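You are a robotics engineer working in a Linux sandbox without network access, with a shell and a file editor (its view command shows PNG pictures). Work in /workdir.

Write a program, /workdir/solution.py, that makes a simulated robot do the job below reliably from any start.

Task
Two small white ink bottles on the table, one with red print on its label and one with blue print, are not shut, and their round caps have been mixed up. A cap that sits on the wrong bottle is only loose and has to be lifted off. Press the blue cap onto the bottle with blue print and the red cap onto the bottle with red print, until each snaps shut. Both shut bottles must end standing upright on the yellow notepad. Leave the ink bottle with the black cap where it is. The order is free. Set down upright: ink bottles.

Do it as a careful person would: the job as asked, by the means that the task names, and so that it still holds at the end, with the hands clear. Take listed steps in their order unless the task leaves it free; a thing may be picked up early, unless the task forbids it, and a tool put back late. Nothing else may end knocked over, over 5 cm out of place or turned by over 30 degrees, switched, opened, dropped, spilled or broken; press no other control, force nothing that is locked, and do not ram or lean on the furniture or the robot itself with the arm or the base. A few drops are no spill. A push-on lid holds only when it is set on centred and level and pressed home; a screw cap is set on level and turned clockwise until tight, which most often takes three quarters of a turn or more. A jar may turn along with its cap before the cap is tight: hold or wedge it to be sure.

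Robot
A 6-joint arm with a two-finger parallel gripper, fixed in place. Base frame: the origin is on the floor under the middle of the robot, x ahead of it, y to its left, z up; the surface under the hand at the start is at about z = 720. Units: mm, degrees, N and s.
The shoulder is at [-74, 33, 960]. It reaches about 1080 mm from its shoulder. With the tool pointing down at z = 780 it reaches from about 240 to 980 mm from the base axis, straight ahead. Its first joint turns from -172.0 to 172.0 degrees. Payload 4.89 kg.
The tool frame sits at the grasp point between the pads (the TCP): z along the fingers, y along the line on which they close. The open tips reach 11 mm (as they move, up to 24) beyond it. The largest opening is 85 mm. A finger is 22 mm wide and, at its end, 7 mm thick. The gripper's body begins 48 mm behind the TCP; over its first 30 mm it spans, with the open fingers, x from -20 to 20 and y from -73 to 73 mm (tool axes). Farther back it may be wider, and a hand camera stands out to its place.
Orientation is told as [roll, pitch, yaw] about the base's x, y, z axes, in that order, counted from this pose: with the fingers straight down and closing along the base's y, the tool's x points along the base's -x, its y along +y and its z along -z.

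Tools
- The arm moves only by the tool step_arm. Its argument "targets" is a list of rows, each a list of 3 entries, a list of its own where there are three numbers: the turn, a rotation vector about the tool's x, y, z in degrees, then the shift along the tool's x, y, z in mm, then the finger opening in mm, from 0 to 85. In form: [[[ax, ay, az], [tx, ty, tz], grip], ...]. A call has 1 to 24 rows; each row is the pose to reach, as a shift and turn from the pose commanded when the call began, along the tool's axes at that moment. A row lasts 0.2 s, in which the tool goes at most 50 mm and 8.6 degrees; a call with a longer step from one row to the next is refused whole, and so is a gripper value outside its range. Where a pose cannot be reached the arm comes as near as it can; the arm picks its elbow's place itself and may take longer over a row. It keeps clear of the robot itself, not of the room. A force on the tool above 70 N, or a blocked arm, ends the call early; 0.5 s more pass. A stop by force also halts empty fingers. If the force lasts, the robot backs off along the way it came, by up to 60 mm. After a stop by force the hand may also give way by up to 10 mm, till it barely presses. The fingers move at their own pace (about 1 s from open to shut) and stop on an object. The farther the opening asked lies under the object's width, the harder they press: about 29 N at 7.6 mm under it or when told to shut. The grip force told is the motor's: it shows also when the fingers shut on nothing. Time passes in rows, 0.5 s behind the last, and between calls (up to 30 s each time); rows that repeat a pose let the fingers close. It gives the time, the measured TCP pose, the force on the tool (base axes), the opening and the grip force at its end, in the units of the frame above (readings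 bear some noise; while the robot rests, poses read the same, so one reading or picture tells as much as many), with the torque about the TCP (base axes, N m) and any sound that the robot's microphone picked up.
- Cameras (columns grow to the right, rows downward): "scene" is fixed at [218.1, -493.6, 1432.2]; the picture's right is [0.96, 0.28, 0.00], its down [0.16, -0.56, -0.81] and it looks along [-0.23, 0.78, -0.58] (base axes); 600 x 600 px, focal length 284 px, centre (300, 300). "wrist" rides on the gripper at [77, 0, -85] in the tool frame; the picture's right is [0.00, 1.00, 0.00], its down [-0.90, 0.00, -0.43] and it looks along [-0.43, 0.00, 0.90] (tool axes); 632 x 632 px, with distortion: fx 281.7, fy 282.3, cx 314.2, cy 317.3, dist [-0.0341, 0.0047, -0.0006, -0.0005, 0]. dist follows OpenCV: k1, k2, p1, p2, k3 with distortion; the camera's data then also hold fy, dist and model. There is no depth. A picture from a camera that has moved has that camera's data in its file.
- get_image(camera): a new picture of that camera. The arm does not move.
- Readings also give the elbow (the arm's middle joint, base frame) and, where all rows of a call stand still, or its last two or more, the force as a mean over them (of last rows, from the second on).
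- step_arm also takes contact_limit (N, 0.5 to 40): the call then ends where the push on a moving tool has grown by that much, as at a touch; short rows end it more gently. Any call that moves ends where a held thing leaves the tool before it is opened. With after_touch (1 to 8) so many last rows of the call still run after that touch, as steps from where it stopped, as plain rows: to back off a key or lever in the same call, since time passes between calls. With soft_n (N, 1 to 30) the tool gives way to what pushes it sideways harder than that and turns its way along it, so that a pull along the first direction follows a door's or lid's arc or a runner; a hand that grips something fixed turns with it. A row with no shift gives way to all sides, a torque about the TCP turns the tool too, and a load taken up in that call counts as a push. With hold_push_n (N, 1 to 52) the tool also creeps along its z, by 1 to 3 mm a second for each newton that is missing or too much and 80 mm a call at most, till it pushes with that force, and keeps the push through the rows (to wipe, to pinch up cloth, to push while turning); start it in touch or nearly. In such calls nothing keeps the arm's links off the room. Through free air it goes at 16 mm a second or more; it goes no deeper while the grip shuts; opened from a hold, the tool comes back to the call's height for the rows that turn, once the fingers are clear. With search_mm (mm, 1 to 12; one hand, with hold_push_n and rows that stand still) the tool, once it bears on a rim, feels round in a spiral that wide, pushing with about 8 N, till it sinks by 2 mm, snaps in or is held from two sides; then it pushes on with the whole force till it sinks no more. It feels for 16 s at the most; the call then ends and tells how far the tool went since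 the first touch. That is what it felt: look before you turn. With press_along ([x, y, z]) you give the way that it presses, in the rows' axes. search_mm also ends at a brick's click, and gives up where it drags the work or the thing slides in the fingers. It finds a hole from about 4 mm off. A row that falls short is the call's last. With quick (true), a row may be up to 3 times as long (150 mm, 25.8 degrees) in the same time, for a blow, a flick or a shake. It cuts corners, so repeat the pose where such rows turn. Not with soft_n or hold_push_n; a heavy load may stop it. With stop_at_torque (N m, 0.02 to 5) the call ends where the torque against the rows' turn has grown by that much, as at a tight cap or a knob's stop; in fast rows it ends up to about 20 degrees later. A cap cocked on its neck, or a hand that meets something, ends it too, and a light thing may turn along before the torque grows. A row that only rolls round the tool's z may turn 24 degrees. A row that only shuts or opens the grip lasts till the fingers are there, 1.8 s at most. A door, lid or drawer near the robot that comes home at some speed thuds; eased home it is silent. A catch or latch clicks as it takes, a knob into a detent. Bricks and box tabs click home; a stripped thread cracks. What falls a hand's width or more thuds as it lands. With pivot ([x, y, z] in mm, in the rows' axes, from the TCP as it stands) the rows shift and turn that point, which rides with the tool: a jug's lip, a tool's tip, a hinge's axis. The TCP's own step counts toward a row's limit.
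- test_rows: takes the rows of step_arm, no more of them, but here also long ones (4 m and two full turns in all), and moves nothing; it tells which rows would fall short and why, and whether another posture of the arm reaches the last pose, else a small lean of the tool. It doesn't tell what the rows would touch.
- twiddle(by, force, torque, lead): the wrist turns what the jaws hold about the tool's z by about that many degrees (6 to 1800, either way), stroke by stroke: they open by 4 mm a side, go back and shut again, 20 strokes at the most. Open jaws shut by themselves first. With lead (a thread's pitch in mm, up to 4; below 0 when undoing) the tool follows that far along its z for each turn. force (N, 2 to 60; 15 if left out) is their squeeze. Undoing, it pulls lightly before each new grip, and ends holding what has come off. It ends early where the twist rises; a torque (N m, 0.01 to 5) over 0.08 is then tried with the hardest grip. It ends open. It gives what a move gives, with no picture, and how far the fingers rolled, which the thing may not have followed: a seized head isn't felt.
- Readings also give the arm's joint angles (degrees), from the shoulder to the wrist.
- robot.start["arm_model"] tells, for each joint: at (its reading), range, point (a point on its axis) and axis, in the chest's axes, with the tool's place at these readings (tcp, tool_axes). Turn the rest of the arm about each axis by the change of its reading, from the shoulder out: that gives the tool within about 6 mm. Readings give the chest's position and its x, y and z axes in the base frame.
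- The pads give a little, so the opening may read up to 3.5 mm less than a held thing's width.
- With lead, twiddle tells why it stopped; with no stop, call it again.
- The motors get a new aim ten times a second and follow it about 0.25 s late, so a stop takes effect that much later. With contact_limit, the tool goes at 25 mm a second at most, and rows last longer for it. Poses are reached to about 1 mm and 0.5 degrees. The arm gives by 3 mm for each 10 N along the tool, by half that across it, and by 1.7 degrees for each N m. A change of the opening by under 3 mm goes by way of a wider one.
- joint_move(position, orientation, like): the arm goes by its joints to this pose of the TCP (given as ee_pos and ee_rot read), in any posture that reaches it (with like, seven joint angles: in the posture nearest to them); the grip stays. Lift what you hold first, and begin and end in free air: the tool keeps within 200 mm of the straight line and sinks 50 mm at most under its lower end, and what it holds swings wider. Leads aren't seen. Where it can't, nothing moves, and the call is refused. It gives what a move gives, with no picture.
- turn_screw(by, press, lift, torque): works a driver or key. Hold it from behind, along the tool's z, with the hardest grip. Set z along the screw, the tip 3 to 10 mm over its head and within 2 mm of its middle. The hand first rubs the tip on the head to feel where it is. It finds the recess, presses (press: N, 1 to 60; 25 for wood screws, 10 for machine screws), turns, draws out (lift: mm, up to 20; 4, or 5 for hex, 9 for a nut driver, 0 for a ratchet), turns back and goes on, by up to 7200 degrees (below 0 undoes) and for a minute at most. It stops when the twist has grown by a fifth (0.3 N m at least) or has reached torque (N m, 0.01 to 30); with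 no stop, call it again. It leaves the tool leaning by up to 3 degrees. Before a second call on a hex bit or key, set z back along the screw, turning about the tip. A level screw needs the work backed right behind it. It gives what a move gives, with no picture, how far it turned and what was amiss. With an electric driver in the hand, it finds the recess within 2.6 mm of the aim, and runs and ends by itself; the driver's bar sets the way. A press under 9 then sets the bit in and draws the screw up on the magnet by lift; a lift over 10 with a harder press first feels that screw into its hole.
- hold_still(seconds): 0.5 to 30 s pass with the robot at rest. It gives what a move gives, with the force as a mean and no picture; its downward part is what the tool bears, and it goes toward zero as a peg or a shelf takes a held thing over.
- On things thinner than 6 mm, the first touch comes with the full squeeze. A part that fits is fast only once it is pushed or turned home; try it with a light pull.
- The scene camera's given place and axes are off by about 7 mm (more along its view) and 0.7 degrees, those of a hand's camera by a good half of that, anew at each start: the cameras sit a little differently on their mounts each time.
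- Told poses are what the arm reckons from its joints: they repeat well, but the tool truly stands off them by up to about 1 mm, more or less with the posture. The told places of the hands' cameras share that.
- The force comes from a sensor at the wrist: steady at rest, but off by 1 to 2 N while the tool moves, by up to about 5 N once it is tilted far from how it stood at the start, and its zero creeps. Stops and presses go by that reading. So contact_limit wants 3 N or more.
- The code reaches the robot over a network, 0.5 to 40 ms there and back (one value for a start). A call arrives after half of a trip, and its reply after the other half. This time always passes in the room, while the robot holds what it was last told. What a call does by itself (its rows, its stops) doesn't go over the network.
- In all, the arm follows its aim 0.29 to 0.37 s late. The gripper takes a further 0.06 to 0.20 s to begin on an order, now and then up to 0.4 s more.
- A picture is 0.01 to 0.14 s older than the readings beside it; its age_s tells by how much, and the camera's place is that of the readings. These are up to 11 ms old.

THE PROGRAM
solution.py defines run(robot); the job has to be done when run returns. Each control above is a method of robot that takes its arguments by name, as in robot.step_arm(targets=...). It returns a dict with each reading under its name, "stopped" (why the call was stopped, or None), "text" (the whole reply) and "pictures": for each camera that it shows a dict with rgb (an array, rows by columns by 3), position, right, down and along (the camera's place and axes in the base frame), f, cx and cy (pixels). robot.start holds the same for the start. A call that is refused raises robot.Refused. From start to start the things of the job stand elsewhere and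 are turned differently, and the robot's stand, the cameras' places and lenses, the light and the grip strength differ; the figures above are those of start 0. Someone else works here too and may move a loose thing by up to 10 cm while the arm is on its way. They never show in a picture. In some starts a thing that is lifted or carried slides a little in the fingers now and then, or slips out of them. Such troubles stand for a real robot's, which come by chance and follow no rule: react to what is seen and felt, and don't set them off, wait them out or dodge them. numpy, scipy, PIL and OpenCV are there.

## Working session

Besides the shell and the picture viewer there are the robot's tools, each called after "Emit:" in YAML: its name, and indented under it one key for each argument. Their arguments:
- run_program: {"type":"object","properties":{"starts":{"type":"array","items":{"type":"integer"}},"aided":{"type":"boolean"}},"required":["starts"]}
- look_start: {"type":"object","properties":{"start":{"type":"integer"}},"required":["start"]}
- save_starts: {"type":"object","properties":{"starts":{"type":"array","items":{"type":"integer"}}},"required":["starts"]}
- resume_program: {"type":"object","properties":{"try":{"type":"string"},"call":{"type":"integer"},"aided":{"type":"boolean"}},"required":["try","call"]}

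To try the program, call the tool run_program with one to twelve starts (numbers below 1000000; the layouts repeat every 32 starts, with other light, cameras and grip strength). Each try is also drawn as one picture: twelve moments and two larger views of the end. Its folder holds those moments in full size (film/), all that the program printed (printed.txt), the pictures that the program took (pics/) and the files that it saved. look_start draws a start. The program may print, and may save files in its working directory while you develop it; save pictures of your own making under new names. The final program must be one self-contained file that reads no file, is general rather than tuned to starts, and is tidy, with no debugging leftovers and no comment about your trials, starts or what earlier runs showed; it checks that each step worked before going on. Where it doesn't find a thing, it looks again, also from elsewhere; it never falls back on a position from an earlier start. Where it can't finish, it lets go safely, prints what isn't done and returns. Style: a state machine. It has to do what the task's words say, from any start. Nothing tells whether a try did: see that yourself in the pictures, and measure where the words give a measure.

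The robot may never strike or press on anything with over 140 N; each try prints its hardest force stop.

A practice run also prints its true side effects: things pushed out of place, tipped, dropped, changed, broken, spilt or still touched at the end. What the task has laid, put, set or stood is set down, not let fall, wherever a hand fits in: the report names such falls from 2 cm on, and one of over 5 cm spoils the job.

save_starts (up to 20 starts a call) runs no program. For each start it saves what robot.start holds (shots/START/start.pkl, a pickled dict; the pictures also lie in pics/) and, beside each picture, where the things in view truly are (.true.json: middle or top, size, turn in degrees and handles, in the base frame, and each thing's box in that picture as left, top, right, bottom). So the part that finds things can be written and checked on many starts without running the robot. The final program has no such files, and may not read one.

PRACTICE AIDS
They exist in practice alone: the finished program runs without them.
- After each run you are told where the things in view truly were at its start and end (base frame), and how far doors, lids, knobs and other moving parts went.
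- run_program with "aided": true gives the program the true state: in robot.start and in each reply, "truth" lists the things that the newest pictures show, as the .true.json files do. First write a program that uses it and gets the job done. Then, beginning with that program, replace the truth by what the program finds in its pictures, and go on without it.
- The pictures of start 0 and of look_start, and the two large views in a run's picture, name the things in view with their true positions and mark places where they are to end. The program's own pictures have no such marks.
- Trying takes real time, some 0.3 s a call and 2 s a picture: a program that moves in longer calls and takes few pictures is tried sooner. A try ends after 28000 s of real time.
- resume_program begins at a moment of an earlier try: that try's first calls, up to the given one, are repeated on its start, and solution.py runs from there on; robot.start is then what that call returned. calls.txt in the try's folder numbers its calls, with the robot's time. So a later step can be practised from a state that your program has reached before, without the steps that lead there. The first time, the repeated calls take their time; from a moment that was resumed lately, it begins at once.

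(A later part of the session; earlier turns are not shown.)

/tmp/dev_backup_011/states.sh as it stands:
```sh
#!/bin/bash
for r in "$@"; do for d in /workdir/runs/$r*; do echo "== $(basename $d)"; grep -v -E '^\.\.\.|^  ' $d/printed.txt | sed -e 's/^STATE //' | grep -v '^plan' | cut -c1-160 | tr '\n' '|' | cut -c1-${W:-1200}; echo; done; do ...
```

```bash
cd /workdir && ls && ls dev && wc -l dev/p*.py && cat dev/build.sh && cat dev/p3_job.py
```

```text
__pycache__
dev
pics
runs
shots
solution.py
start0
summ.py
build.sh
ctx.sh
ends.py
final_v1.py
final_v2.py
fit0.py
full.py
hook.py
lib.py
logs.py
mont.py
p1_vision.py
p2_arm.py
p3_job.py
pics.py
probes.sh
show.sh
states.sh
sub.py
t_bias.py
t_bias2.py
t_calib.py
t_caps.py
t_cons.py
t_detect.py
t_held.py
t_hollow.py
t_label.py
t_label2.py
t_mix.py
t_mouth64.py
t_mouths.py
t_mouths2.py
t_mouths3.py
t_mouths4.py
t_moved.py
t_pad.py
t_reach.py
t_tum3.py
t_tum3r.py
t_tumble.py
t_tumble2.py
t_twist.py
t_x.py
x_drop.py
x_dropb.py
x_far.py
x_flip.py
x_giveup.py
  554 dev/p1_vision.py
  205 dev/p2_arm.py
  741 dev/p3_job.py
   19 dev/pics.py
 1519 total
#!/bin/bash
cd /workdir; cat dev/p1_vision.py dev/p2_arm.py dev/p3_job.py > dev/full.py
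if [ "$1" = final ]; then cp dev/full.py solution.py; else cat dev/full.py dev/hook.py $1 > solution.py; fi
python3 -m py_compile solution.py


# ---------------------------------------------------------------- the job

CAP_OPENING = 52.0              # finger opening round a cap
TILTS = np.arange(0.0, 49.0, 6.0)       # leaning the fingers outward lengthens the reach
TURN_TILTS = (-50.0, 36.0)      # the hand swings between these to turn a cap over
CARRY_HEIGHT = 18.5             # of a carried bottle's foot: just over the pad and the flat things
SURVEY_Z = 1020.0
TOUCH, PRESS, HARD_PRESS = 3.0, 17.0, 38.0
NECK_PLAY = 0.55                # how far off centre a cap still drops over the neck
NECK_DEPTH = RIM_HEIGHT + CAP_HEIGHT - CAPPED_HEIGHT

# What counts against a place on the pad, as (distances, costs): its distance from the shoulder,
# from the page's edge and from another thing.
REACH_COST = ((0, 860, 1000, 1055, 1255), (0, 25, 170, 390, 9000))
EDGE_COST = ((28, 34, 55), (55, 17, 0))
CROWDING_COST = ((0, 64, 76), (9000, 80, 0))

# Ways to look at a place: the camera's distance back and up, and the hand's swing round it.
PAD_LOOKS = ((90, 330, 0), (130, 380, 0), (90, 330, 30), (90, 330, -30))
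LABEL_LOOKS = ((130, 150, 0), (130, 150, 50))
THING_LOOKS = ((130, 180, 0), (150, 260, 0), (130, 180, 45), (130, 180, -45), (20, 220, 0))
SEARCH_LOOKS = ((20, 260, 0), (140, 200, 45), (140, 200, -45))


@dataclass
class Held:
    """What the fingers hold: always by the cap."""
    colour: str
    top: np.ndarray             # middle of the cap's top, in the tool's axes
    grasp_tilt: float           # the hand's tilt at which the cap was level as it was grasped
    level_tilt: float           # the same now, after any twist between the pads
    origin: np.ndarray          # where the cap's top was when it was grasped
    width: float                # the fingers' opening on it
    tries_left: int             # at setting it on its bottle, before it is laid down again
    with_bottle: bool = False


Sight = namedtuple("Sight", "view things pad")


def grip_pose(cap_middle, yaw, tilt, tip_gap):
    """The pose in which the shut fingertips end `tip_gap` over a level cap's lower edge."""
    ahead = min(6.0, tilt / 4)
    height = tip_gap + FINGER_HALF_WIDTH * abs(np.sin(np.radians(tilt))) - CAP_HEIGHT / 2
    return pose_with(UP * tip_length(2 * CAP_RADIUS),
                     cap_middle + ahead * heading(yaw) + height * UP, yaw, tilt)


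def turning_poses(cap_middle, yaw, tilts, on_side):
    """The poses in which to take a cap and to put it down a quarter turn on, tips off the table."""
    heights = np.array([CAP_RADIUS, CAP_HEIGHT / 2])[::1 if on_side else -1]
    sines, cosines = np.sin(np.radians(tilts)), np.cos(np.radians(tilts))
    x, beyond = np.linalg.solve(np.column_stack([-sines, cosines]),
                                heights - 2.0 - FINGER_HALF_WIDTH * np.abs(sines))
    local = np.array([x, 0.0, tip_length(2 * CAP_RADIUS) - beyond])
    return [pose_with(local, cap_middle + (height - heights[0]) * UP, yaw, tilt)
            for height, tilt in zip(heights, tilts)]


def uncapped(bottle):
    return Thing(bottle.top + (RIM_HEIGHT - CAPPED_HEIGHT) * UP, None, True, bottle.label)


class Job:
    """The state machine. Each state is a method that returns the name of the next one."""

    def __init__(self, robot):
        self.robot, self.arm = robot, Arm(robot)
        self.mount, self.calibrated = np.zeros(6), False
        self.things, self.pad, self.held = [], None, None
        self.shut = set()       # colours whose cap has snapped or has borne its bottle
        self.fallen = {}        # for each cap that may have tumbled: about where it should lie
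        self.colour = None      # the colour being worked on
        self.centre = None      # where to begin looking
        self.spot = None        # where the carried bottle is to stand
        self.vain_surveys = 0
        self.visits = Counter()

    def run(self):
        state = "survey"
        while state != "end":
            self.visits[state] += 1
            if self.visits[state] > 60 or self.visits["recover"] > 16:
                state = "give_up"
            try:
                state = getattr(self, state)()
            except Exception as trouble:    # whatever it was, the hand is made safe first
                print(f"{state}: {trouble}")
                state = "end" if state == "give_up" else "recover"

    # ------------------------------------------------------------ what is known

    def bottle(self, colour):
        return next((thing for thing in self.things if thing.label == colour), None)

    def cap(self, colour):
        return next((thing for thing in self.things if thing.cap == colour), None)

    def others(self, *these):
        return [thing for thing in self.things if all(thing is not this for this in these)]

    def unheld_colours(self):
        return [colour for colour in COLOURS if not (self.held and self.held.colour == colour)]

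    def things_known(self):
        return all(map(self.bottle, COLOURS)) and all(map(self.cap, self.unheld_colours()))

    def all_known(self):
        return self.pad is not None and self.things_known()

    def on_pad(self, thing):
        return bool(self.pad and thing.is_level and self.pad.margin(thing.top) > BOTTLE_RADIUS)

    def level_of(self, thing):
        """The height of a thing's top when it rests where it is."""
        raised = self.pad is not None and self.pad.margin(thing.top) > 0
        return TABLE_Z + thing.height + PAD_THICKNESS * raised

    def unfinished(self):
        problems = []
        for colour in COLOURS:
            bottle = self.bottle(colour)
            if colour not in self.shut:
                problems.append(f"the {colour} bottle isn't shut")
            if bottle is None or not self.on_pad(bottle):
                problems.append(f"the {colour} bottle isn't seen to stand on the notepad")
        return problems

    def believable(self, seen):
        """Whether to take a sighting for true: other things can pass for a tumbled cap."""
        if seen.is_level:
            return True
        if seen.is_bottle:
            return bool(seen.label) or any(old.label and gap(old.top, seen.top) < 20
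                                           for old in self.things)
        known = self.cap(seen.cap)
        if known:
            return gap(seen.top, known.top) < 130
        return gap(seen.top, self.fallen[seen.cap]) < 400

    def note(self, seen):
        """Enter a sighting, in place of whatever it shows to be out of date."""
        if seen.is_bottle and seen.cap in self.shut:
            seen.label = seen.label or seen.cap
        for old in list(self.things):
            if gap(old.top, seen.top) < BOTTLE_RADIUS and old.is_bottle and seen.is_bottle:
                seen.label = seen.label or old.label
            if (gap(old.top, seen.top) < 25 or (seen.cap and old.cap == seen.cap)
                    or (seen.label and old.label == seen.label)):
                self.things = self.others(old)
        self.things.append(seen)

    # ------------------------------------------------------------ looking

    def picture(self):
        self.arm.settle()
        picture = self.robot.get_image(camera="wrist")["pictures"]["wrist"]
        hand = (self.arm.position, self.arm.axes, self.arm.width, self.held is not None)
        return View(picture, self.mount, hand)

    def look(self, pose):
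        """Take a picture from a pose, or as near as the arm comes, and enter what it shows."""
        with contextlib.suppress(OutOfReach):
            self.travel(pose)
        view = self.picture()
        pad = find_pad(view, view.eye, 2.2 * (view.eye[2] - TABLE_Z))
        if pad and pad.whole:
            self.pad = pad
        things = find_things(view, self.level_of, self.unheld_colours(), self.fallen)
        things = list(filter(self.believable, things))
        for thing in things:
            self.note(thing)
        return Sight(view, things, pad)

    def travel(self, goal):
        """Go to a pose over the bottles, rising first where the hand is among them."""
        self.rise()
        self.arm.move(hovering(goal, self.arm.opening), pace=25 if self.held else 45)

    def rise(self):
        raised = hovering(self.arm.aim, self.arm.opening)
        if raised.position[2] > self.arm.aim.position[2] + 1:
            self.arm.move(raised, pace=10)

    def clear_view(self):
        """Spread empty fingers, so that the camera sees between them."""
        if not self.held:
            self.rise()
            self.arm.opening = 85.0

    def viewpoint(self, target, back, up, swing=0.0, side=0.0, tilts=(0.0, 10.0, 20.0, 30.0)):
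        """A pose whose camera is `back` short of a target, or as little farther as reach needs."""
        yaw, choices = self.arm.outward(target) + swing, []
        for extra, tilt in itertools.product(range(0, 260, 15), tilts):
            eye = target - (back + extra) * heading(yaw) + side * heading(yaw + 90.0) + up * UP
            pose = hovering(pose_with(CAMERA, eye, yaw, tilt), self.arm.opening)
            if self.arm.reaches(pose):
                rise = pose.position[2] + pose.axes[2] @ CAMERA - target[2]
                past_fingers = np.degrees(np.arctan2(back + extra + 20, rise)) - tilt - 28
                if past_fingers < 0:
                    return pose
                choices.append((past_fingers, pose))
        if not choices:
            raise OutOfReach("found no place to look from")
        return min(choices, key=lambda choice: choice[0])[1]

    def sweep(self):
        """Poses from which to search the table, nearest to the last sign of the job first."""
        middle = self.arm.outward(self.centre) + 8 * self.vain_surveys
        for swing in (0, -24, 24, -48, 48):
            for distance, tilt in ((570, 0.0), (740, 12.0)):
                yaw = middle + swing
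                place = self.arm.shoulder + (distance - 50 * self.vain_surveys) * heading(yaw)
                pose = Pose(at_height(place, SURVEY_Z), yaw, tilt)
                if self.arm.reaches(pose):
                    yield pose

    def look_closer(self, hints, taken):
        """Read unread labels and look round the places in `hints`, till all things are known."""
        while not self.things_known():
            unread = [thing.top for thing in self.things
                      if thing.is_bottle and not thing.label and thing.cap != "black"
                      and not all(map(self.bottle, COLOURS))]
            due = [(way, place) for way, place in [*itertools.product(LABEL_LOOKS, unread),
                                                   *itertools.product(SEARCH_LOOKS, hints)]
                   if not any(way == old_way and gap(place, old) < 20 for old_way, old in taken)]
            if not due:
                return
            way, place = due[0]
            taken.append(due[0])
            with contextlib.suppress(OutOfReach):
                self.look(self.viewpoint(place, *way))

    def look_at_pad(self, guess):
        """Measure the pad from close by; it is None afterwards if it didn't show whole."""
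        for way in PAD_LOOKS:
            pad = self.look(self.viewpoint(guess, *way)).pad
            if pad is None:
                break
            if pad.whole:
                return
            guess = pad.middle
        self.pad = None

    def approach(self, thing):
        """Look at a thing from a slant that shows its label. Returns it as it is seen now."""
        def same(other):
            return (other.cap == thing.cap and other.is_bottle == thing.is_bottle
                    and gap(other.top, thing.top) < 130
                    and (other.label == thing.label or thing.label is None))

        for way in THING_LOOKS:
            matches = list(filter(same, self.look(self.viewpoint(thing.top, *way)).things))
            if matches:
                return min(matches, key=lambda other: gap(other.top, thing.top))
        self.things = self.others(thing)
        raise Trouble("a thing isn't where it was seen")

    def measure(self, thing, yaw, tilt):
        """Triangulate a thing from two sides, with the hand turned as it will be for the work."""
        views, swing = [], yaw - self.arm.outward(thing.top)
        up, back, _ = 135 * heading(max(15.0, tilt))
        for side in (-50, 50):
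            self.travel(self.viewpoint(thing.top, back, up, swing, side, (tilt,)))
            views.append(self.picture())
        self.refine(thing, views, 7.0)
        return views

    def refine(self, thing, views, search):
        """Fit a thing's place, in place, to close pictures of it."""
        level = replace(thing, top=thing.middle + UP * CAP_HEIGHT / 2, axis=UP)
        fitted, support = fit_round(views, level, 20.0, (search, 2.5, 1.5, 1.5))
        if thing.cap in self.fallen and support < 0.85:
            tumbled, its_support = fit_tumbled(views, thing, search)
            if its_support > support + 0.1:
                fitted, support = tumbled, its_support
        if support < 0.6:
            raise Trouble("a thing has moved")
        if not thing.is_bottle:
            fitted = right_way_round(views[-1], fitted)
        thing.top, thing.axis = fitted.top, fitted.axis

    def see_held(self, view):
        """Update where the held cap sits in the fingers. Returns whether it showed well enough.

        A twist between the pads can be told only where no bottle's neck is behind the cap's edge.
        """
        position, axes = view.hand[:2]
        before = np.append(self.held.top, self.held.grasp_tilt)

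        def placed(values):
            return position + axes @ values[:3], axes @ tool_axes([0.0, -values[3], 0.0]).T

        def fit(values, twist_play):
            for search in (9.0, 4.0, 2.0, 1.5):
                top, cap_axes = placed(values)
                outline = Outline(view, self.held.colour, top, search, cap_axes)
                outline.weight *= np.abs(NORMALS[:, 1]) > 0.5
                values = solve(lambda trial: [outline.errors(*placed(trial)),
                                              (trial - before) / [30, 3, 30, twist_play]], values)
< truncated lines 370-494 >
... 70)):
                choices.append((min(room, 30.0) - 0.05 * abs(swing), poses))
        if not choices or gap(cap.top, self.arm.shoulder) > 720:
            return False
        taking, laying = max(choices, key=lambda choice: choice[0])[1]
        self.grasp(cap, taking)
        self.arm.lift(25, pace=4)
        self.arm.move(laying.shifted(18 * UP), pace=10)
        self.lay_cap()
        return True

    def carry_to(self, top):
        """Carry the held bottle low round the other things until it hangs over a place.

        One that leans is brought upright on the way, where the arm's reach allows it.
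        """
        start, first = self.held_top(), self.arm.aim
        try:
            yaw, tilt = self.stance(Thing(top), (self.held.level_tilt,), self.things)
        except OutOfReach:
            yaw, tilt = self.stance(Thing(top), (first.tilt,), self.things)
        corners = route(start, top, [(thing.top, 2 * BOTTLE_RADIUS + 18) for thing in self.things])
        if corners is None:
            raise Trouble("the way is blocked")
        lengths = np.cumsum([gap(a, b) for a, b in zip([start] + corners, corners)])
        for corner, share in zip(corners, lengths / max(lengths[-1], 1e-6)):
            z = start[2] + share * (top[2] + CARRY_HEIGHT - start[2])
            self.arm.move(pose_with(self.held.top, at_height(corner, z),
                                    first.yaw + share * (yaw - first.yaw),
                                    first.tilt + share * (tilt - first.tilt)), pace=15)

    def feel_for_neck(self, on_rim):
        """Lower the held cap at the likeliest places in turn until it passes the bottle's rim."""
        steps = np.arange(-3, 3.01, 0.1)
        offsets = np.stack(np.meshgrid(steps, steps), -1)
        odds = (1 + np.sum(offsets ** 2, -1) / 0.6 ** 2) ** -2.0
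        for _ in range(9):
            best = ndimage.gaussian_filter(odds, NECK_PLAY / 0.2)
            target = on_rim + at_height(offsets[np.unravel_index(best.argmax(), best.shape)], 0)
            for height in (3.5, 2.0) * 2:
                self.shift_held_to(target + height * UP, pace=6, trust=0.5)
                if gap(self.held_top(), target) < 0.3:
                    break
            if not self.shift_held_to(at_height(self.held_top(), on_rim[2] - NECK_DEPTH - 4),
                                      pace=1.0, contact=TOUCH):
                raise Trouble("the bottle isn't under the cap")
            here = self.held_top()
            if here[2] < on_rim[2] - 3.0:
                return
            miss = np.linalg.norm(offsets - (here - on_rim)[:2], axis=-1)
            odds *= np.clip((miss - NECK_PLAY) / 0.4 + 0.5, 0.03, 1)
            self.shift_held_to(at_height(here, on_rim[2] + 2), pace=3, trust=0.5)
        raise Trouble("the cap doesn't go over the neck")

    def pad_spot(self, bottle):
        """The best place on the pad for this bottle; for the first one, the farther of two."""
        steps = np.arange(-100, 101, 4.0)
        grid = np.stack(np.meshgrid(steps, steps), -1).reshape(-1, 2)
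        spots = self.pad.middle[:2] + grid @ self.pad.axes
        spots = spots[self.pad.margin(spots) > BOTTLE_RADIUS + 6]
        out = np.linalg.norm(spots - self.arm.shoulder[:2], axis=1)

        def crowding(places):
            return np.interp(np.linalg.norm(spots[:, None] - places, axis=-1), *CROWDING_COST)

        cost = (np.interp(out, *REACH_COST) + np.interp(self.pad.margin(spots), *EDGE_COST)
                + crowding(np.array([other.top[:2] for other in self.others(bottle)])).sum(axis=1))
        best = np.argmin(cost)
        if not any(self.on_pad(self.bottle(colour)) for colour in COLOURS):
            pairs = cost[:, None] + cost + crowding(spots)
            best = max(np.unravel_index(pairs.argmin(), pairs.shape), key=lambda index: out[index])
        return at_height(spots[best], self.pad.middle[2] + CAPPED_HEIGHT)

    def bare_spot(self, near):
        """A roomy, bare place on the table near a point and well in reach."""
        near = at_height(self.arm.shoulder + 560 * heading(self.arm.outward(near)), TABLE_Z)
        points, bare = find_clutter(self.look(self.viewpoint(near, 60, 340)).view, near, 240)
        out = np.linalg.norm(points[..., :2] - self.arm.shoulder[:2], axis=-1)
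        score = (3 * np.minimum(bare, 70) - 0.2 * np.linalg.norm(points - near, axis=-1)
                 - 3 * np.maximum(np.abs(out - 560) - 70, 0))
        for thing in self.things:
            score -= 2 * np.maximum(130 - np.linalg.norm((points - thing.top)[..., :2], axis=-1), 0)
        best = np.unravel_index(score.argmax(), score.shape)
        if bare[best] < CAP_RADIUS + 6:
            raise Trouble("found no bare place on the table")
        return points[best]

    # ------------------------------------------------------------ states

    def survey(self):
        """Find both bottles, both caps and the pad."""
        if self.centre is None:
            scene = View(self.robot.start["pictures"]["scene"], np.zeros(6))
            pad = find_pad(scene, self.arm.shoulder, 1200)
            self.centre = pad.middle if pad else self.arm.position
        self.clear_view()
        hints = [*self.fallen.values(), *(thing.top for thing in self.things if thing.is_bottle)]
        self.things, self.pad, taken = [], None, []
        for count, pose in enumerate(self.sweep()):
            pad = self.look(pose).pad
            if count == 0:
                continue
            if pad and self.pad is None:
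                self.look_at_pad(pad.middle)
            self.look_closer(hints, taken)
            if self.all_known() and (self.cap("black") or count > 4):
                self.centre = np.mean([self.pad.middle, *(thing.top for thing in self.things)], 0)
                self.vain_surveys = 0
                return "plan" if self.calibrated else "calibrate"
        self.vain_surveys += 1
        if self.vain_surveys > 3:
            return "give_up"
        if not self.calibrated and any(map(self.cap, COLOURS)):
            return "calibrate"
        for colour in self.unheld_colours():
            if not self.cap(colour):
                self.fallen.setdefault(colour, at_height(self.centre, TABLE_Z))
        return "survey"

    def calibrate(self):
        """Learn the wrist camera's true mount by looking at one cap from several poses."""
        cap = self.approach(min(filter(None, map(self.cap, COLOURS)),
                                key=lambda thing: abs(gap(thing.top, self.arm.shoulder) - 600)))
        sightings = []
        for way in ((70, 150, 70), (10, 140, 0, 70), (10, 140, 0, -70), (110, 150), (70, 150, -70),
                    (90, 240)):
            sight = self.look(self.viewpoint(cap.top, *way))
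            sightings += [(sight.view, thing) for thing in sight.things if thing.cap]
        tracks = [[(view, seen) for view, seen in sightings if seen.cap == thing.cap
                   and seen.is_bottle == thing.is_bottle and gap(seen.top, thing.top) < 30]
                  for thing in self.things if thing.lean < 1]
        tracks = [track for track in tracks if len(track) > 1]
        if max(map(len, tracks), default=0) < 5 or calibrate(self.mount, tracks) < 0.8:
            self.mount[:] = 0
            raise Trouble("the camera couldn't be calibrated")
        self.calibrated = True
        return "plan"

    def plan(self):
        """Choose the next piece of work from what is known.

        A tumbled cap comes last: the other bottle may stand in its way until it is on the pad.
        """
        if not self.all_known():
            return "survey"
        self.shut = {colour for colour in self.shut if self.bottle(colour).cap == colour}
        if self.held:
            self.colour = self.held.colour
            free = self.bottle(self.colour).cap is None
            return "set_cap" if free and self.held.tries_left else "park_cap"
        shut = [colour for colour in COLOURS if colour in self.shut]
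        unshut = [colour for colour in COLOURS if colour not in self.shut]
        work = ([("push_cap", c) for c in unshut if self.bottle(c).cap == c]
                + [("take_cap", c) for c in unshut if self.bottle(c).cap is None]
                + [("take_cap", c) for c in unshut if self.cap(c).is_bottle]
                + [("take_bottle", c) for c in shut if not self.on_pad(self.bottle(c))])
        if not work:
            return "verify"
        state, self.colour = min(work, key=lambda piece: self.cap(piece[1]).has_tumbled)
        return state

    def take_cap(self):
        """Pick the cap off the table or off a bottle on which it is loose."""
        self.clear_view()
        bottle = self.approach(self.bottle(self.colour))
        _, tilt = self.stance(bottle, TILTS, self.others(bottle))
        if self.cap(self.colour) is None:
            return "survey"
        cap = self.approach(self.cap(self.colour))
        pose = self.line_up(cap, tilt)
        if (cap.has_tumbled and (abs(cap.lean - 90) < 15 or cap.lean > 172)
                and self.turn_over(cap)):
            return "plan"
        self.grasp(cap, pose)
        if not cap.is_bottle:
            self.arm.lift(16, pace=3)
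            return "plan"
        self.lift_off(cap)
        if self.held.with_bottle:
            self.stand_bottle(self.held.origin)
        return "plan"

    def park_cap(self):
        """Lay the held cap on the table, to take it anew from there."""
        top = self.bare_spot(self.held.origin) + CAP_HEIGHT * UP
        yaw, tilt = self.stance(Thing(top), (self.held.level_tilt,), self.things)
        self.travel(pose_with(self.held.top, top, yaw, tilt))
        self.shift_held_to(top + 25 * UP, pace=8)
        self.lay_cap()
        return "plan"

    def set_cap(self):
        """Bring the held cap over the neck of its bottle."""
        self.held.tries_left -= 1
        bottle = self.bottle(self.colour)
        try:
            yaw, tilt = self.stance(bottle, (self.held.level_tilt,), self.others(bottle))
        except OutOfReach:
            return "park_cap"
        views = self.measure(bottle, yaw, tilt)
        seen = self.see_held(views[-1])
        self.travel(pose_with(self.held.top, bottle.top + 68 * UP, yaw, self.held.level_tilt))
        views.append(self.picture())
        self.refine(bottle, views, 2.5)
        if not (self.see_held(views[-1]) or seen):
            raise Trouble("the cap isn't seen between the fingers")
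        self.feel_for_neck(bottle.top + CAP_HEIGHT * UP)
        return "press_cap"

    def press_cap(self):
        """Press the held cap home until it snaps."""
        snapped = self.arm.heard_snap()
        self.arm.lift(-12, pace=1, contact=PRESS)
        if snapped or self.arm.heard_snap():
            self.shut.add(self.colour)
        bottle = self.bottle(self.colour)
        bottle.top = at_height(self.held_top(), bottle.top[2] + CAPPED_HEIGHT - RIM_HEIGHT)
        bottle.cap = self.colour
        self.release()
        return "plan"

    def push_cap(self):
        """Push a cap that sits on its own bottle home with the shut fingertips."""
        self.clear_view()
        self.fallen[self.colour] = self.bottle(self.colour).top
        bottle = self.approach(self.bottle(self.colour))
        _, yaw, tilt = self.line_up(bottle)
        if not bottle.is_level or bottle.top[2] > self.level_of(bottle) + 7:
            return "take_cap"
        del self.fallen[self.colour]
        tip = np.array([FINGER_HALF_WIDTH * (tilt > 0), 0.0, tip_length(0)])
        self.arm.fingers(0)
        self.travel(pose_with(tip, bottle.top, yaw, tilt))
        self.arm.move(pose_with(tip, bottle.top + 3 * UP, yaw, tilt), pace=6)
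        self.arm.lift(-21, pace=1, contact=HARD_PRESS)
        snapped = self.arm.heard_snap()
        self.rise()
        if not snapped:
            return "take_bottle"
        self.shut.add(self.colour)
        return "plan"

    def take_bottle(self):
        """Lift a bottle by its cap, which also shows that the cap holds."""
        self.clear_view()
        self.look_at_pad(self.pad.middle)
        if not self.all_known():
            return "survey"
        bottle = self.approach(self.bottle(self.colour))
        if not self.all_known():
            return "survey"
        self.spot = bottle.top if self.on_pad(bottle) else self.pad_spot(bottle)
        _, tilt = self.stance(Thing(self.spot), TILTS, self.others(bottle))
        self.grasp(bottle, self.line_up(bottle, tilt))
        self.lift_off(bottle)
        return "carry_bottle" if self.held.with_bottle else "plan"

    def carry_bottle(self):
        """Stand the held bottle on the pad."""
        self.carry_to(self.spot)
        view = self.picture()
        around = at_height(self.spot, self.pad.middle[2]) + (BOTTLE_RADIUS + 8) * RING[::4]
        near_side = (around - self.spot) @ heading(self.arm.aim.yaw) < -12
        around = around[near_side & (self.pad.margin(around) > 4)]
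        if np.mean(tint(view.colours_at(view.project(around[None])), "yellow") > 0.25) < 0.6:
            raise Trouble("the notepad isn't under the bottle")
        self.see_held(view)
        self.stand_bottle(self.spot)
        return "plan"

    def verify(self):
        """See that both bottles stand on the pad with their own caps."""
        self.clear_view()
        for colour in COLOURS:
            if self.bottle(colour):
                self.approach(self.bottle(colour))
        self.look_at_pad(self.pad.middle)
        if self.unfinished():
            return "plan"
        print("Both bottles are shut and stand on the notepad.")
        return "end"

    def recover(self):
        """Put a carried bottle back, free an empty hand, and look at everything anew."""
        if self.held:
            slipped = self.arm.lost_hold()
            self.arm.fingers(0)
            if slipped or self.arm.width < self.held.width - 3.5:
                self.fallen[self.held.colour] = at_height(self.held_top(), TABLE_Z)
                self.held = None
        if self.held and self.held.with_bottle:
            if gap(self.held_top(), self.held.origin) > 5:
                self.carry_to(self.held.origin)
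            self.fallen[self.held.colour] = self.held.origin
            self.stand_bottle(self.held.origin)
        elif not self.held and self.arm.opening == 0:
            self.release()
        self.rise()
        return "survey"

    def give_up(self):
        """Say what is left undone, put down whatever is held and lift the hand clear."""
        print("Not done: " + ("; ".join(self.unfinished()) or "the last check") + ".")
        if self.held and not self.held.with_bottle:
            with contextlib.suppress(Trouble, self.robot.Refused):
                self.park_cap()
        if self.held:
            self.arm.lift(TABLE_Z - self.arm.position[2], pace=2, contact=TOUCH)
            self.release()
        self.rise()
        return "end"


def run(robot):
    Job(robot).run()
```

```bash
cd /workdir && cat dev/p2_arm.py && cat dev/x_drop.py dev/x_dropb.py
```

```text
# ---------------------------------------------------------------- the arm

class Trouble(Exception):
    """A step didn't go as planned; the state machine looks again and carries on from there."""


class OutOfReach(Trouble):
    """The arm can't take the pose that a step needs."""


class Pose(namedtuple("Pose", "position yaw tilt")):
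    """A TCP pose. The fingers lean out toward `yaw` by `tilt` and close across that direction."""

    @property
    def axes(self):
        return tool_axes([0.0, -self.tilt, self.yaw])

    def shifted(self, shift):
        return self._replace(position=self.position + shift)


def tool_axes(roll_pitch_yaw):
    return Rotation.from_euler("xyz", roll_pitch_yaw, degrees=True).as_matrix() * [-1, 1, -1]


def turn_between(first, second):
    """The rotation vector, in the first axes, that brings them to the second."""
    return Rotation.from_matrix(first.T @ second).as_rotvec(degrees=True)


def pose_with(local, point, yaw, tilt):
    """The pose that brings a point given in the tool's axes to a point in the room."""
    return Pose(point - tool_axes([0.0, -tilt, yaw]) @ local, yaw, tilt)


class Arm:
    """Straight moves to absolute poses, and the arm's reach."""

    WRIST_BACK, WRIST_SIDE, WRIST_LINK = 242.0, 133.0, 100.0
    STRETCH = (230.0, 806.0)        # shoulder to wrist, inside the elbow's range
    ROWS, SETTLING_ROWS, ROW_TURN = 22, 2, 8.0

    def __init__(self, robot):
        self.robot, self.reading = robot, robot.start
        self.shoulder = np.add(robot.start["chest position"], robot.start["arm_model"]["point"][0])
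        self.opening = float(min(robot.start["grip_width"], 85.0))
        # Rows count from the commanded pose, which is never told: this is the estimate of it.
        self.aim = Pose(self.position, self.reading["ee_rot"][2], self.tilt)
        self.aim_axes = self.axes

    @property
    def position(self):
        return np.array(self.reading["ee_pos"])

    @property
    def axes(self):
        return tool_axes(self.reading["ee_rot"])

    @property
    def tilt(self):
        return -self.reading["ee_rot"][1]

    @property
    def width(self):
        return self.reading["grip_width"]

    def outward(self, point):
        return bearing(point - self.shoulder)

    def reaches(self, pose, spare=8.0):
        along = pose.axes[:, 2]
        wrist = pose.position - self.WRIST_BACK * along - self.shoulder
        swing = bearing(wrist) - np.degrees(np.arcsin(
            self.WRIST_SIDE / max(np.hypot(wrist[0], wrist[1]), self.WRIST_SIDE)))
        across = heading(swing + 90.0)
        link = np.cross(along, across)
        wrist = wrist - self.WRIST_SIDE * across - self.WRIST_LINK * link / np.linalg.norm(link)
        return (self.STRETCH[0] < np.linalg.norm(wrist) < self.STRETCH[1] - spare
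                and abs(swing) < 165 and abs(swing - pose.yaw) < 160)

    def move(self, goal, pace=45.0, contact=None, trust=1.0):
        """Go straight to a pose at `pace` mm a row. Returns whether a contact ended the move.

        `trust` is how far the pose measured at the end replaces the estimate of the commanded one.
        """
        while True:
            start = self.aim
            way, spin, lean = (b - a for a, b in zip(start, goal))
            astray = turn_between(start.axes, self.aim_axes)
            turns = abs(spin) + abs(lean) > 1e-6 or np.linalg.norm(astray) > 3
            angle = np.hypot(spin, lean) + np.linalg.norm(astray)
            count = max(1, int(np.ceil(max(np.linalg.norm(way) / pace, angle / self.ROW_TURN))))
            rows = []
            for row in range(1, min(count, self.ROWS) + 1):
                pose = Pose(*(a + d * row / count for a, d in zip(start, (way, spin, lean))))
                axes = pose.axes @ turn(astray * (1 - row / count)) if turns else self.aim_axes
                rows.append([turn_between(self.aim_axes, axes).tolist(),
                             (self.aim_axes.T @ (pose.position - start.position)).tolist(),
                             self.opening])
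            if contact is None:
                rows += rows[-1:] * self.SETTLING_ROWS
            options = {} if contact is None else {"contact_limit": contact}
            self.reading = self.robot.step_arm(targets=rows, **options)
            stopped = self.reading["stopped"]
            if stopped and contact is not None and "as much as was asked" in stopped:
                share = (self.position - start.position) @ way / (way @ way)
                self.aim = start.shifted(way * np.clip(share, 0, 1))
                return True
            if stopped:
                self.take_measured()
                raise Trouble(f"a move was stopped ({stopped})")
            if "out of reach" in self.reading["text"]:
                self.take_measured()
                raise OutOfReach("the arm fell short")
            if turns:
                self.aim_axes = self.axes
            self.aim = pose.shifted(trust * (self.position - pose.position))
            if count <= self.ROWS:
                return False

    def take_measured(self):
        yaw = self.aim.yaw + (self.reading["ee_rot"][2] - self.aim.yaw + 180) % 360 - 180
        self.aim, self.aim_axes = Pose(self.position, yaw, self.tilt), self.axes

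    def lift(self, rise, **options):
        return self.move(self.aim.shifted(rise * UP), **options)

    def fingers(self, opening):
        self.opening = float(opening)
        self.reading = self.robot.step_arm(targets=[[[0, 0, 0], [0, 0, 0], self.opening]] * 2)

    def settle(self):
        self.reading = self.robot.hold_still(seconds=0.6)

    def lost_hold(self):
        return "left the tool" in (self.reading["stopped"] or "")

    def heard_snap(self):
        return any(line.startswith("heard") and ("snap" in line or "click" in line)
                   for line in self.reading["text"].splitlines())


# ---------------------------------------------------------------- keeping clear

CAMERA = np.array([77.0, 0.0, -85.0])
CLEAR_Z = TABLE_Z + PAD_THICKNESS + CAPPED_HEIGHT + 12      # over every bottle


def hand_balls(opening):
    """The hand as balls in the tool's axes: (centres, radii)."""
    tip, half = tip_length(opening), opening / 2
    balls = [(*CAMERA, 34.0), (0, 0, -85, 40.0), (0, 0, -150, 50.0)]
    for side in (-1, 1):
        balls += [(x, side * (half + 5), tip - 6, 6.0) for x in (-6, 6)]
        balls += [(0, side * (half + 7), tip - 20, 13.0), (0, side * (half + 12), tip - 40, 17.0),
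                  (0, side * (half / 2 + 34), -38, 18.0), (0, side * 55, -64, 20.0)]
    balls = np.array(balls)
    return balls[:, :3], balls[:, 3]


def hand_clearance(pose, opening, things):
    """The least distance between the hand and any of the things."""
    centres, radii = hand_balls(opening)
    centres = pose.position + centres @ pose.axes.T
    least = np.inf
    for thing in things:
        radius = BOTTLE_RADIUS if thing.is_bottle else CAP_RADIUS
        beside = np.hypot(*(centres - thing.top)[:, :2].T) - radius
        above = centres[:, 2] - thing.top[2]
        least = min(least, np.min(np.hypot(np.maximum(beside, 0), np.maximum(above, 0)) - radii))
    return least


def hovering(pose, opening):
    """The pose, raised as far as it takes for the hand to pass over every bottle."""
    centres, radii = hand_balls(opening)
    lowest = np.min(pose.position[2] + centres @ pose.axes[2] - radii)
    return pose.shifted(UP * max(0.0, CLEAR_Z - lowest))


def route(start, goal, discs):
    """The corners of the shortest level way round discs [(middle, radius)], or None."""
    discs = [(middle[:2], min(radius, gap(middle, start) - 1, gap(middle, goal) - 1))
             for middle, radius in discs]
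    nodes = [start[:2], goal[:2]] + [middle + 1.08 * radius * direction
                                     for middle, radius in discs for direction in NORMALS[::5]]

    def free(a, b):
        way = b - a
        return all(gap(middle, a + way * np.clip((middle - a) @ way / (way @ way + 1e-9), 0, 1))
                   >= radius for middle, radius in discs)

    queue, reached = [(0.0, [0])], set()
    while queue:
        length, path = heapq.heappop(queue)
        if path[-1] == 1:
            return [nodes[index] for index in path[1:]]
        if path[-1] not in reached:
            reached.add(path[-1])
            for index, node in enumerate(nodes):
                if index not in reached and free(nodes[path[-1]], node):
                    heapq.heappush(queue, (length + gap(nodes[path[-1]], node) + 5, path + [index]))
    return None

_orig_set=Job.set_cap
_dropped=set()
def _set(self):
    if self.colour in _dropped: return _orig_set(self)
    _dropped.add(self.colour)
    rng=np.random.default_rng(int(abs(self.robot.start['pictures']['wrist']['rgb'][::7,::7].astype(int).sum()))+len(_dropped))
    b=self.bottle(self.colour)
    yaw,tilt=self.stance(b,(self.held.level_tilt,),self.others(b))
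    self.measure(b,yaw,tilt)
    mode=rng.choice(MODES); d=heading(rng.uniform(0,360))
    if mode=='rim': top=b.top+d*rng.uniform(2,9)+(CAP_HEIGHT+4)*UP
    elif mode=='high': top=b.top+d*rng.uniform(0,28)+rng.uniform(40,68)*UP
    else: top=b.top-heading(yaw)*rng.uniform(60,90)+45*UP; tilt=tilt-rng.uniform(45,65); 
    print('DROP',mode,top-b.top,tilt)
    pose=pose_with(self.held.top,top,yaw,tilt)
    if not self.arm.reaches(pose): pose=pose_with(self.held.top,top,yaw,self.held.level_tilt)
    self.travel(pose); self.arm.move(pose,pace=6)
    self.arm.fingers(45); self.arm.settle(); self.rise(); self.arm.fingers(0)
    raise Trouble('test drop')
MODES=['rim','high','high','tilt']
Job.set_cap=_set

_orig_carry=Job.carry_bottle
_dropped=set()
def _carry(self):
    if self.colour in _dropped: return _orig_carry(self)
    _dropped.add(self.colour)
    rng=np.random.default_rng(int(abs(self.robot.start['pictures']['wrist']['rgb'][::7,::7].astype(int).sum()))+len(_dropped))
    a,b=self.held.origin,self.spot; m=rng.uniform(-20,3)
    pts=a+(b-a)*np.linspace(0,1,300)[:,None]; p=pts[np.argmax(self.pad.margin(pts)>m)]
    print('DROP at margin',m,p)
    self.carry_to(p)
    self.arm.fingers(50); self.arm.settle(); self.rise(); self.arm.fingers(0)
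    raise Trouble('test drop')
Job.carry_bottle=_carry
```

```bash
cd /workdir && sed -n 288,425p dev/p3_job.py; cat dev/hook.py; cat dev/states.sh
```

```text
        A twist between the pads can be told only where no bottle's neck is behind the cap's edge.
        """
        position, axes = view.hand[:2]
        before = np.append(self.held.top, self.held.grasp_tilt)

        def placed(values):
            return position + axes @ values[:3], axes @ tool_axes([0.0, -values[3], 0.0]).T

        def fit(values, twist_play):
            for search in (9.0, 4.0, 2.0, 1.5):
                top, cap_axes = placed(values)
                outline = Outline(view, self.held.colour, top, search, cap_axes)
                outline.weight *= np.abs(NORMALS[:, 1]) > 0.5
                values = solve(lambda trial: [outline.errors(*placed(trial)),
                                              (trial - before) / [30, 3, 30, twist_play]], values)
            return values, outline.support(*placed(values))

        values, support = fit(before, 30.0)
        if self.held.with_bottle or abs(values[3] - before[3]) < 4.0:
            values, support = fit(np.append(values[:3], before[3]), 0.01)
        if support > 0.45:
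            self.held.top, self.held.level_tilt = values[:3], values[3]
        return support > 0.45

    # ------------------------------------------------------------ handling

    def stance(self, cap, tilts, avoid):
        """The (yaw, tilt) in which the hand takes a cap squarely and with most room."""
        choices, spare = [], 0.0 if self.held else 8.0
        for tilt, swing in itertools.product(tilts, range(-90, 91, 15 if cap.is_level else 5)):
            pose = grip_pose(cap.middle, self.arm.outward(cap.top) + swing, tilt, 1.0)
            if all(self.arm.reaches(pose.shifted(rise * UP), spare) for rise in (0, 70)):
                room = min(hand_clearance(pose, CAP_OPENING, avoid), 15.0)
                askew = abs(np.sin(2 * np.arcsin(np.clip(cap.axis @ pose.axes[:, 1], -1, 1))))
                choices.append((room - 10 * askew - 0.02 * abs(swing) - 0.2 * tilt, pose.yaw, tilt))
        if not choices:
            raise OutOfReach("out of reach")
        return max(choices)[1:]

    def line_up(self, thing, least_tilt=0.0):
        """Measure a thing; returns the pose in which to take it by its cap."""
        tilts = [tilt for tilt in TILTS if tilt >= least_tilt]
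        yaw, tilt = self.stance(thing, tilts, self.others(thing))
        self.arm.opening = CAP_OPENING
        self.measure(thing, yaw, tilt)
        if not thing.is_level:
            yaw, tilt = self.stance(thing, tilts, self.others(thing))
        return grip_pose(thing.middle, yaw, tilt, 0.8 if thing.is_bottle else 1.8)

    def grasp(self, thing, pose):
        """Take hold of a thing by its cap, in this pose."""
        self.travel(pose)
        if self.arm.move(pose, pace=4, contact=5.0, trust=0.5):
            raise Trouble("the fingers met something on the way down")
        view, cap_axes = self.picture(), axes_along(thing.axis)
        outline = Outline(view, thing.cap, thing.top, 3.0, cap_axes)
        if (outline.support(thing.top, cap_axes, play=2.5) < 0.5 and thing.is_level
                and not screened(view.eye, thing.top, self.others(thing))):
            raise Trouble("the cap isn't between the fingers")
        self.arm.fingers(0)
        least = 2 * CAP_RADIUS if thing.is_level else CAP_HEIGHT
        if not least - 3.5 < self.arm.width < 2 * CAP_RADIUS + 3.5:
            raise Trouble("the fingers didn't close on the cap")
        top, tilt = thing.middle + UP * CAP_HEIGHT / 2, self.arm.tilt
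        if 6 <= thing.lean < 35:
            top, tilt = thing.top, tilt + np.degrees(np.arcsin(thing.axis @ heading(pose.yaw)))
        self.held = Held(thing.cap, (top - self.arm.position) @ self.arm.axes, tilt, tilt, top,
                         self.arm.width, tries_left=2 if thing.lean < 6 else 0)
        self.things = self.others(thing)
        self.fallen.pop(thing.cap, None)

    def lift_off(self, bottle):
        """Lift the cap grasped on a bottle, and see whether the bottle comes along."""
        self.held.with_bottle = True
        self.shift_held_to(self.held.origin + CARRY_HEIGHT * UP, pace=3)
        view = self.picture()
        self.see_held(view)
        came = bottle.is_level and read_label(view, self.held_top() - CAPPED_HEIGHT * UP)
        stayed = bottle.is_level and read_label(view, self.held.origin - CAPPED_HEIGHT * UP)
        if came or (bottle.cap in self.shut and not stayed):
            if bottle.label != bottle.cap:
                raise Trouble("the wrong cap is fast on a bottle")
            self.shut.add(bottle.cap)
        else:
            self.held.with_bottle = False
            self.note(uncapped(bottle))

    def held_top(self):
        return self.arm.position + self.arm.axes @ self.held.top

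    def shift_held_to(self, top, **options):
        """Bring the held cap's top to a point without turning the hand."""
        return self.arm.move(
            self.arm.aim._replace(position=top - self.arm.axes @ self.held.top), **options)

    def lower(self, depth):
        """Lower what is held, by this much at the most, until it rests."""
        if not self.arm.lift(-depth, pace=1.5, contact=TOUCH):
            raise Trouble("nothing was felt under what is held")

    def stand_bottle(self, top):
        """Stand the held bottle down with its cap's top at about this point, and let go."""
        self.lower(self.held_top()[2] - top[2] + 8)
        if not -6.5 < self.held_top()[2] - top[2] < 10:
            raise Trouble("the bottle rests on something else")
        colour = self.held.colour
        self.note(Thing(at_height(self.held_top(), top[2]), colour, True, colour))
        self.release()

    def lay_cap(self):
        """Lay the held cap down where it hangs, and let go."""
        self.lower(self.held_top()[2] - TABLE_Z)
        cap = Thing(at_height(self.held_top(), TABLE_Z + CAP_HEIGHT), self.held.colour)
        self.fallen[cap.cap] = cap.top
        self.note(cap)
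        self.release()

    def release(self):
        """Open the fingers and rise clear."""
        self.arm.fingers(min(self.arm.width + 20, 85.0))
        self.held = None
        self.rise()

    def turn_over(self, cap):
        """Give a cap on its side or upside down a quarter turn, if there is room for that."""
        outward, on_side = self.arm.outward(cap.top), cap.lean < 135
        swings = range(-90, 91, 15)
        if on_side:
            swings = [(bearing(cap.axis) - outward + 90) % 180 - 90]
            self.travel(self.viewpoint(cap.middle, 120, 120, swings[0]))
            seen = right_way_round(self.picture(), cap)
            cap.top, cap.axis = seen.top, seen.axis
        choices = []
        for swing, tilts in itertools.product(swings, (TURN_TILTS, TURN_TILTS[::-1])):
            poses = turning_poses(cap.middle, outward + swing, tilts, on_side)
            if on_side and (cap.axis @ heading(outward + swing)) * tilts[1] < 0:
                continue
            room = min(hand_clearance(pose, CAP_OPENING, self.others(cap)) for pose in poses)


# ======== development logging (not part of the final program) ========
import pickle as _pk, time as _time, traceback as _tb
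np.set_printoptions(precision=2, suppress=True, linewidth=200)
_LOG = []
import builtins as _b
_TRACE=[]
def print(*a):
    t=' '.join(str(x) for x in a); _TRACE.append(t)
    if t.startswith(('Not done','Both','Traceback','cpu')): _b.print(t)
def _brief(l):
    extra=[x[:70] for x in l['text'].split('\n') if not x.startswith(('time_s','ee_','ft_f','torque','grip_w','finger_f','joint','elbow','chest'))]
    return '%.1f p%s r%s f%s g%.1f/%.0f %s'%(l['time_s'],l['ee_pos'],l['ee_rot'],l['ft_force'],l['grip_width'],l['finger_force'],extra or '')
class _Spy:
    def __init__(s, robot): s.r=robot; s.start=robot.start; s.Refused=robot.Refused; s.n=0; s.last=robot.start; s.job=None
    def __getattr__(s, name):
        def call(**kw):
            r=getattr(s.r,name)(**kw); s.n+=1
            if name=='get_image':
                j=s.job
                _LOG.append(dict(n=s.n,pic={k:v for k,v in r['pictures']['wrist'].items() if k!='rgb'},rgb=cv2.imencode('.png',r['pictures']['wrist']['rgb'])[1],truth=r.get('truth'),
                                 reading={k:v for k,v in s.last.items() if k in('ee_pos','ee_rot','grip_width')},held=j and j.held and dict(vars(j.held)),mount=j and j.mount.copy()))
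                print('  #%d picture'%s.n)
            else:
                s.last=r; t=''
                j=s.job
                if j and j.held and r.get('truth'):
                    R=tool_axes(r['ee_rot']); c=[(np.linalg.norm(np.subtract(x['centre'],r['ee_pos'])),x) for x in r['truth'] if x['name']=='refill pot cap']
                    if c: x=min(c,key=lambda q:q[0])[1]; t=' TRUE cap in hand %s tilt %s'%(R.T@np.subtract(x['centre'],r['ee_pos']),x['tilt'])
                if name!='hold_still' or r['stopped']: print('  #%d'%s.n,_brief(r)+t)
            return r
        return call
def _wrap(name):
    f=getattr(Job,name)
    def g(self,*a,**k):
        if name in _STATES: print('STATE',name,self.colour)
        r=f(self,*a,**k)
        if name=='look': print('     saw',[(t.cap,'B' if t.is_bottle else '-',t.label,t.top.round(1).tolist())+((round(t.lean),) if t.lean>1 else ()) for t in r[1]])
        if name=='measure': print('     measured',a[0].cap,a[0].top,'lean %.0f to %.0f'%(a[0].lean,bearing(a[0].axis)))
        if name=='see_held': print('     held',self.held.top,'twist %.1f'%(self.held.level_tilt-self.held.grasp_tilt),r)
        if name=='turn_over': print('TURNED',r)
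        if name=='grasp': print('     grasped',self.held.top)
        if name=='calibrate': print('     mount',self.mount)
        if name in('look_at_pad','survey'): print('     pad',self.pad and (self.pad.middle,self.pad.half_size*2,bearing(self.pad.axes[0])))
        return r
    setattr(Job,name,g)
_STATES=[n for n in 'survey calibrate plan take_cap set_cap press_cap push_cap park_cap take_bottle carry_bottle verify recover give_up flip_cap raise_bottle level_cap'.split() if hasattr(Job,n)]
for _n in _STATES+['look','measure','see_held','grasp','look_at_pad','turn_over']: _wrap(_n)
def run(robot):
    spy=_Spy(robot); t=_time.process_time()
    try:
        spy.job=Job(spy); spy.job.run()
    except Exception: print(_tb.format_exc())
    _pk.dump(_LOG,open('log.pkl','wb'))
    print('cpu %.0f'%(_time.process_time()-t), 'visits',dict(spy.job.visits))
    open('trace.txt','w').write('\n'.join(_TRACE)+'\n')
#!/bin/bash
for r in "$@"; do for d in /workdir/runs/$r*; do echo "== $(basename $d)"; grep -E '^(STATE|DROP|TURNED|Not|Trace|[a-z_]+: )|measured .* lean [1-9]' $d/trace.txt | grep -v 'STATE plan' | sed -e 's/STATE //' -e 's/^ *//' -e 's/ None$//' | cut -c1-100 | tr '\n' '|' | cut -c1-${W:-1500}; echo; done; done
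```

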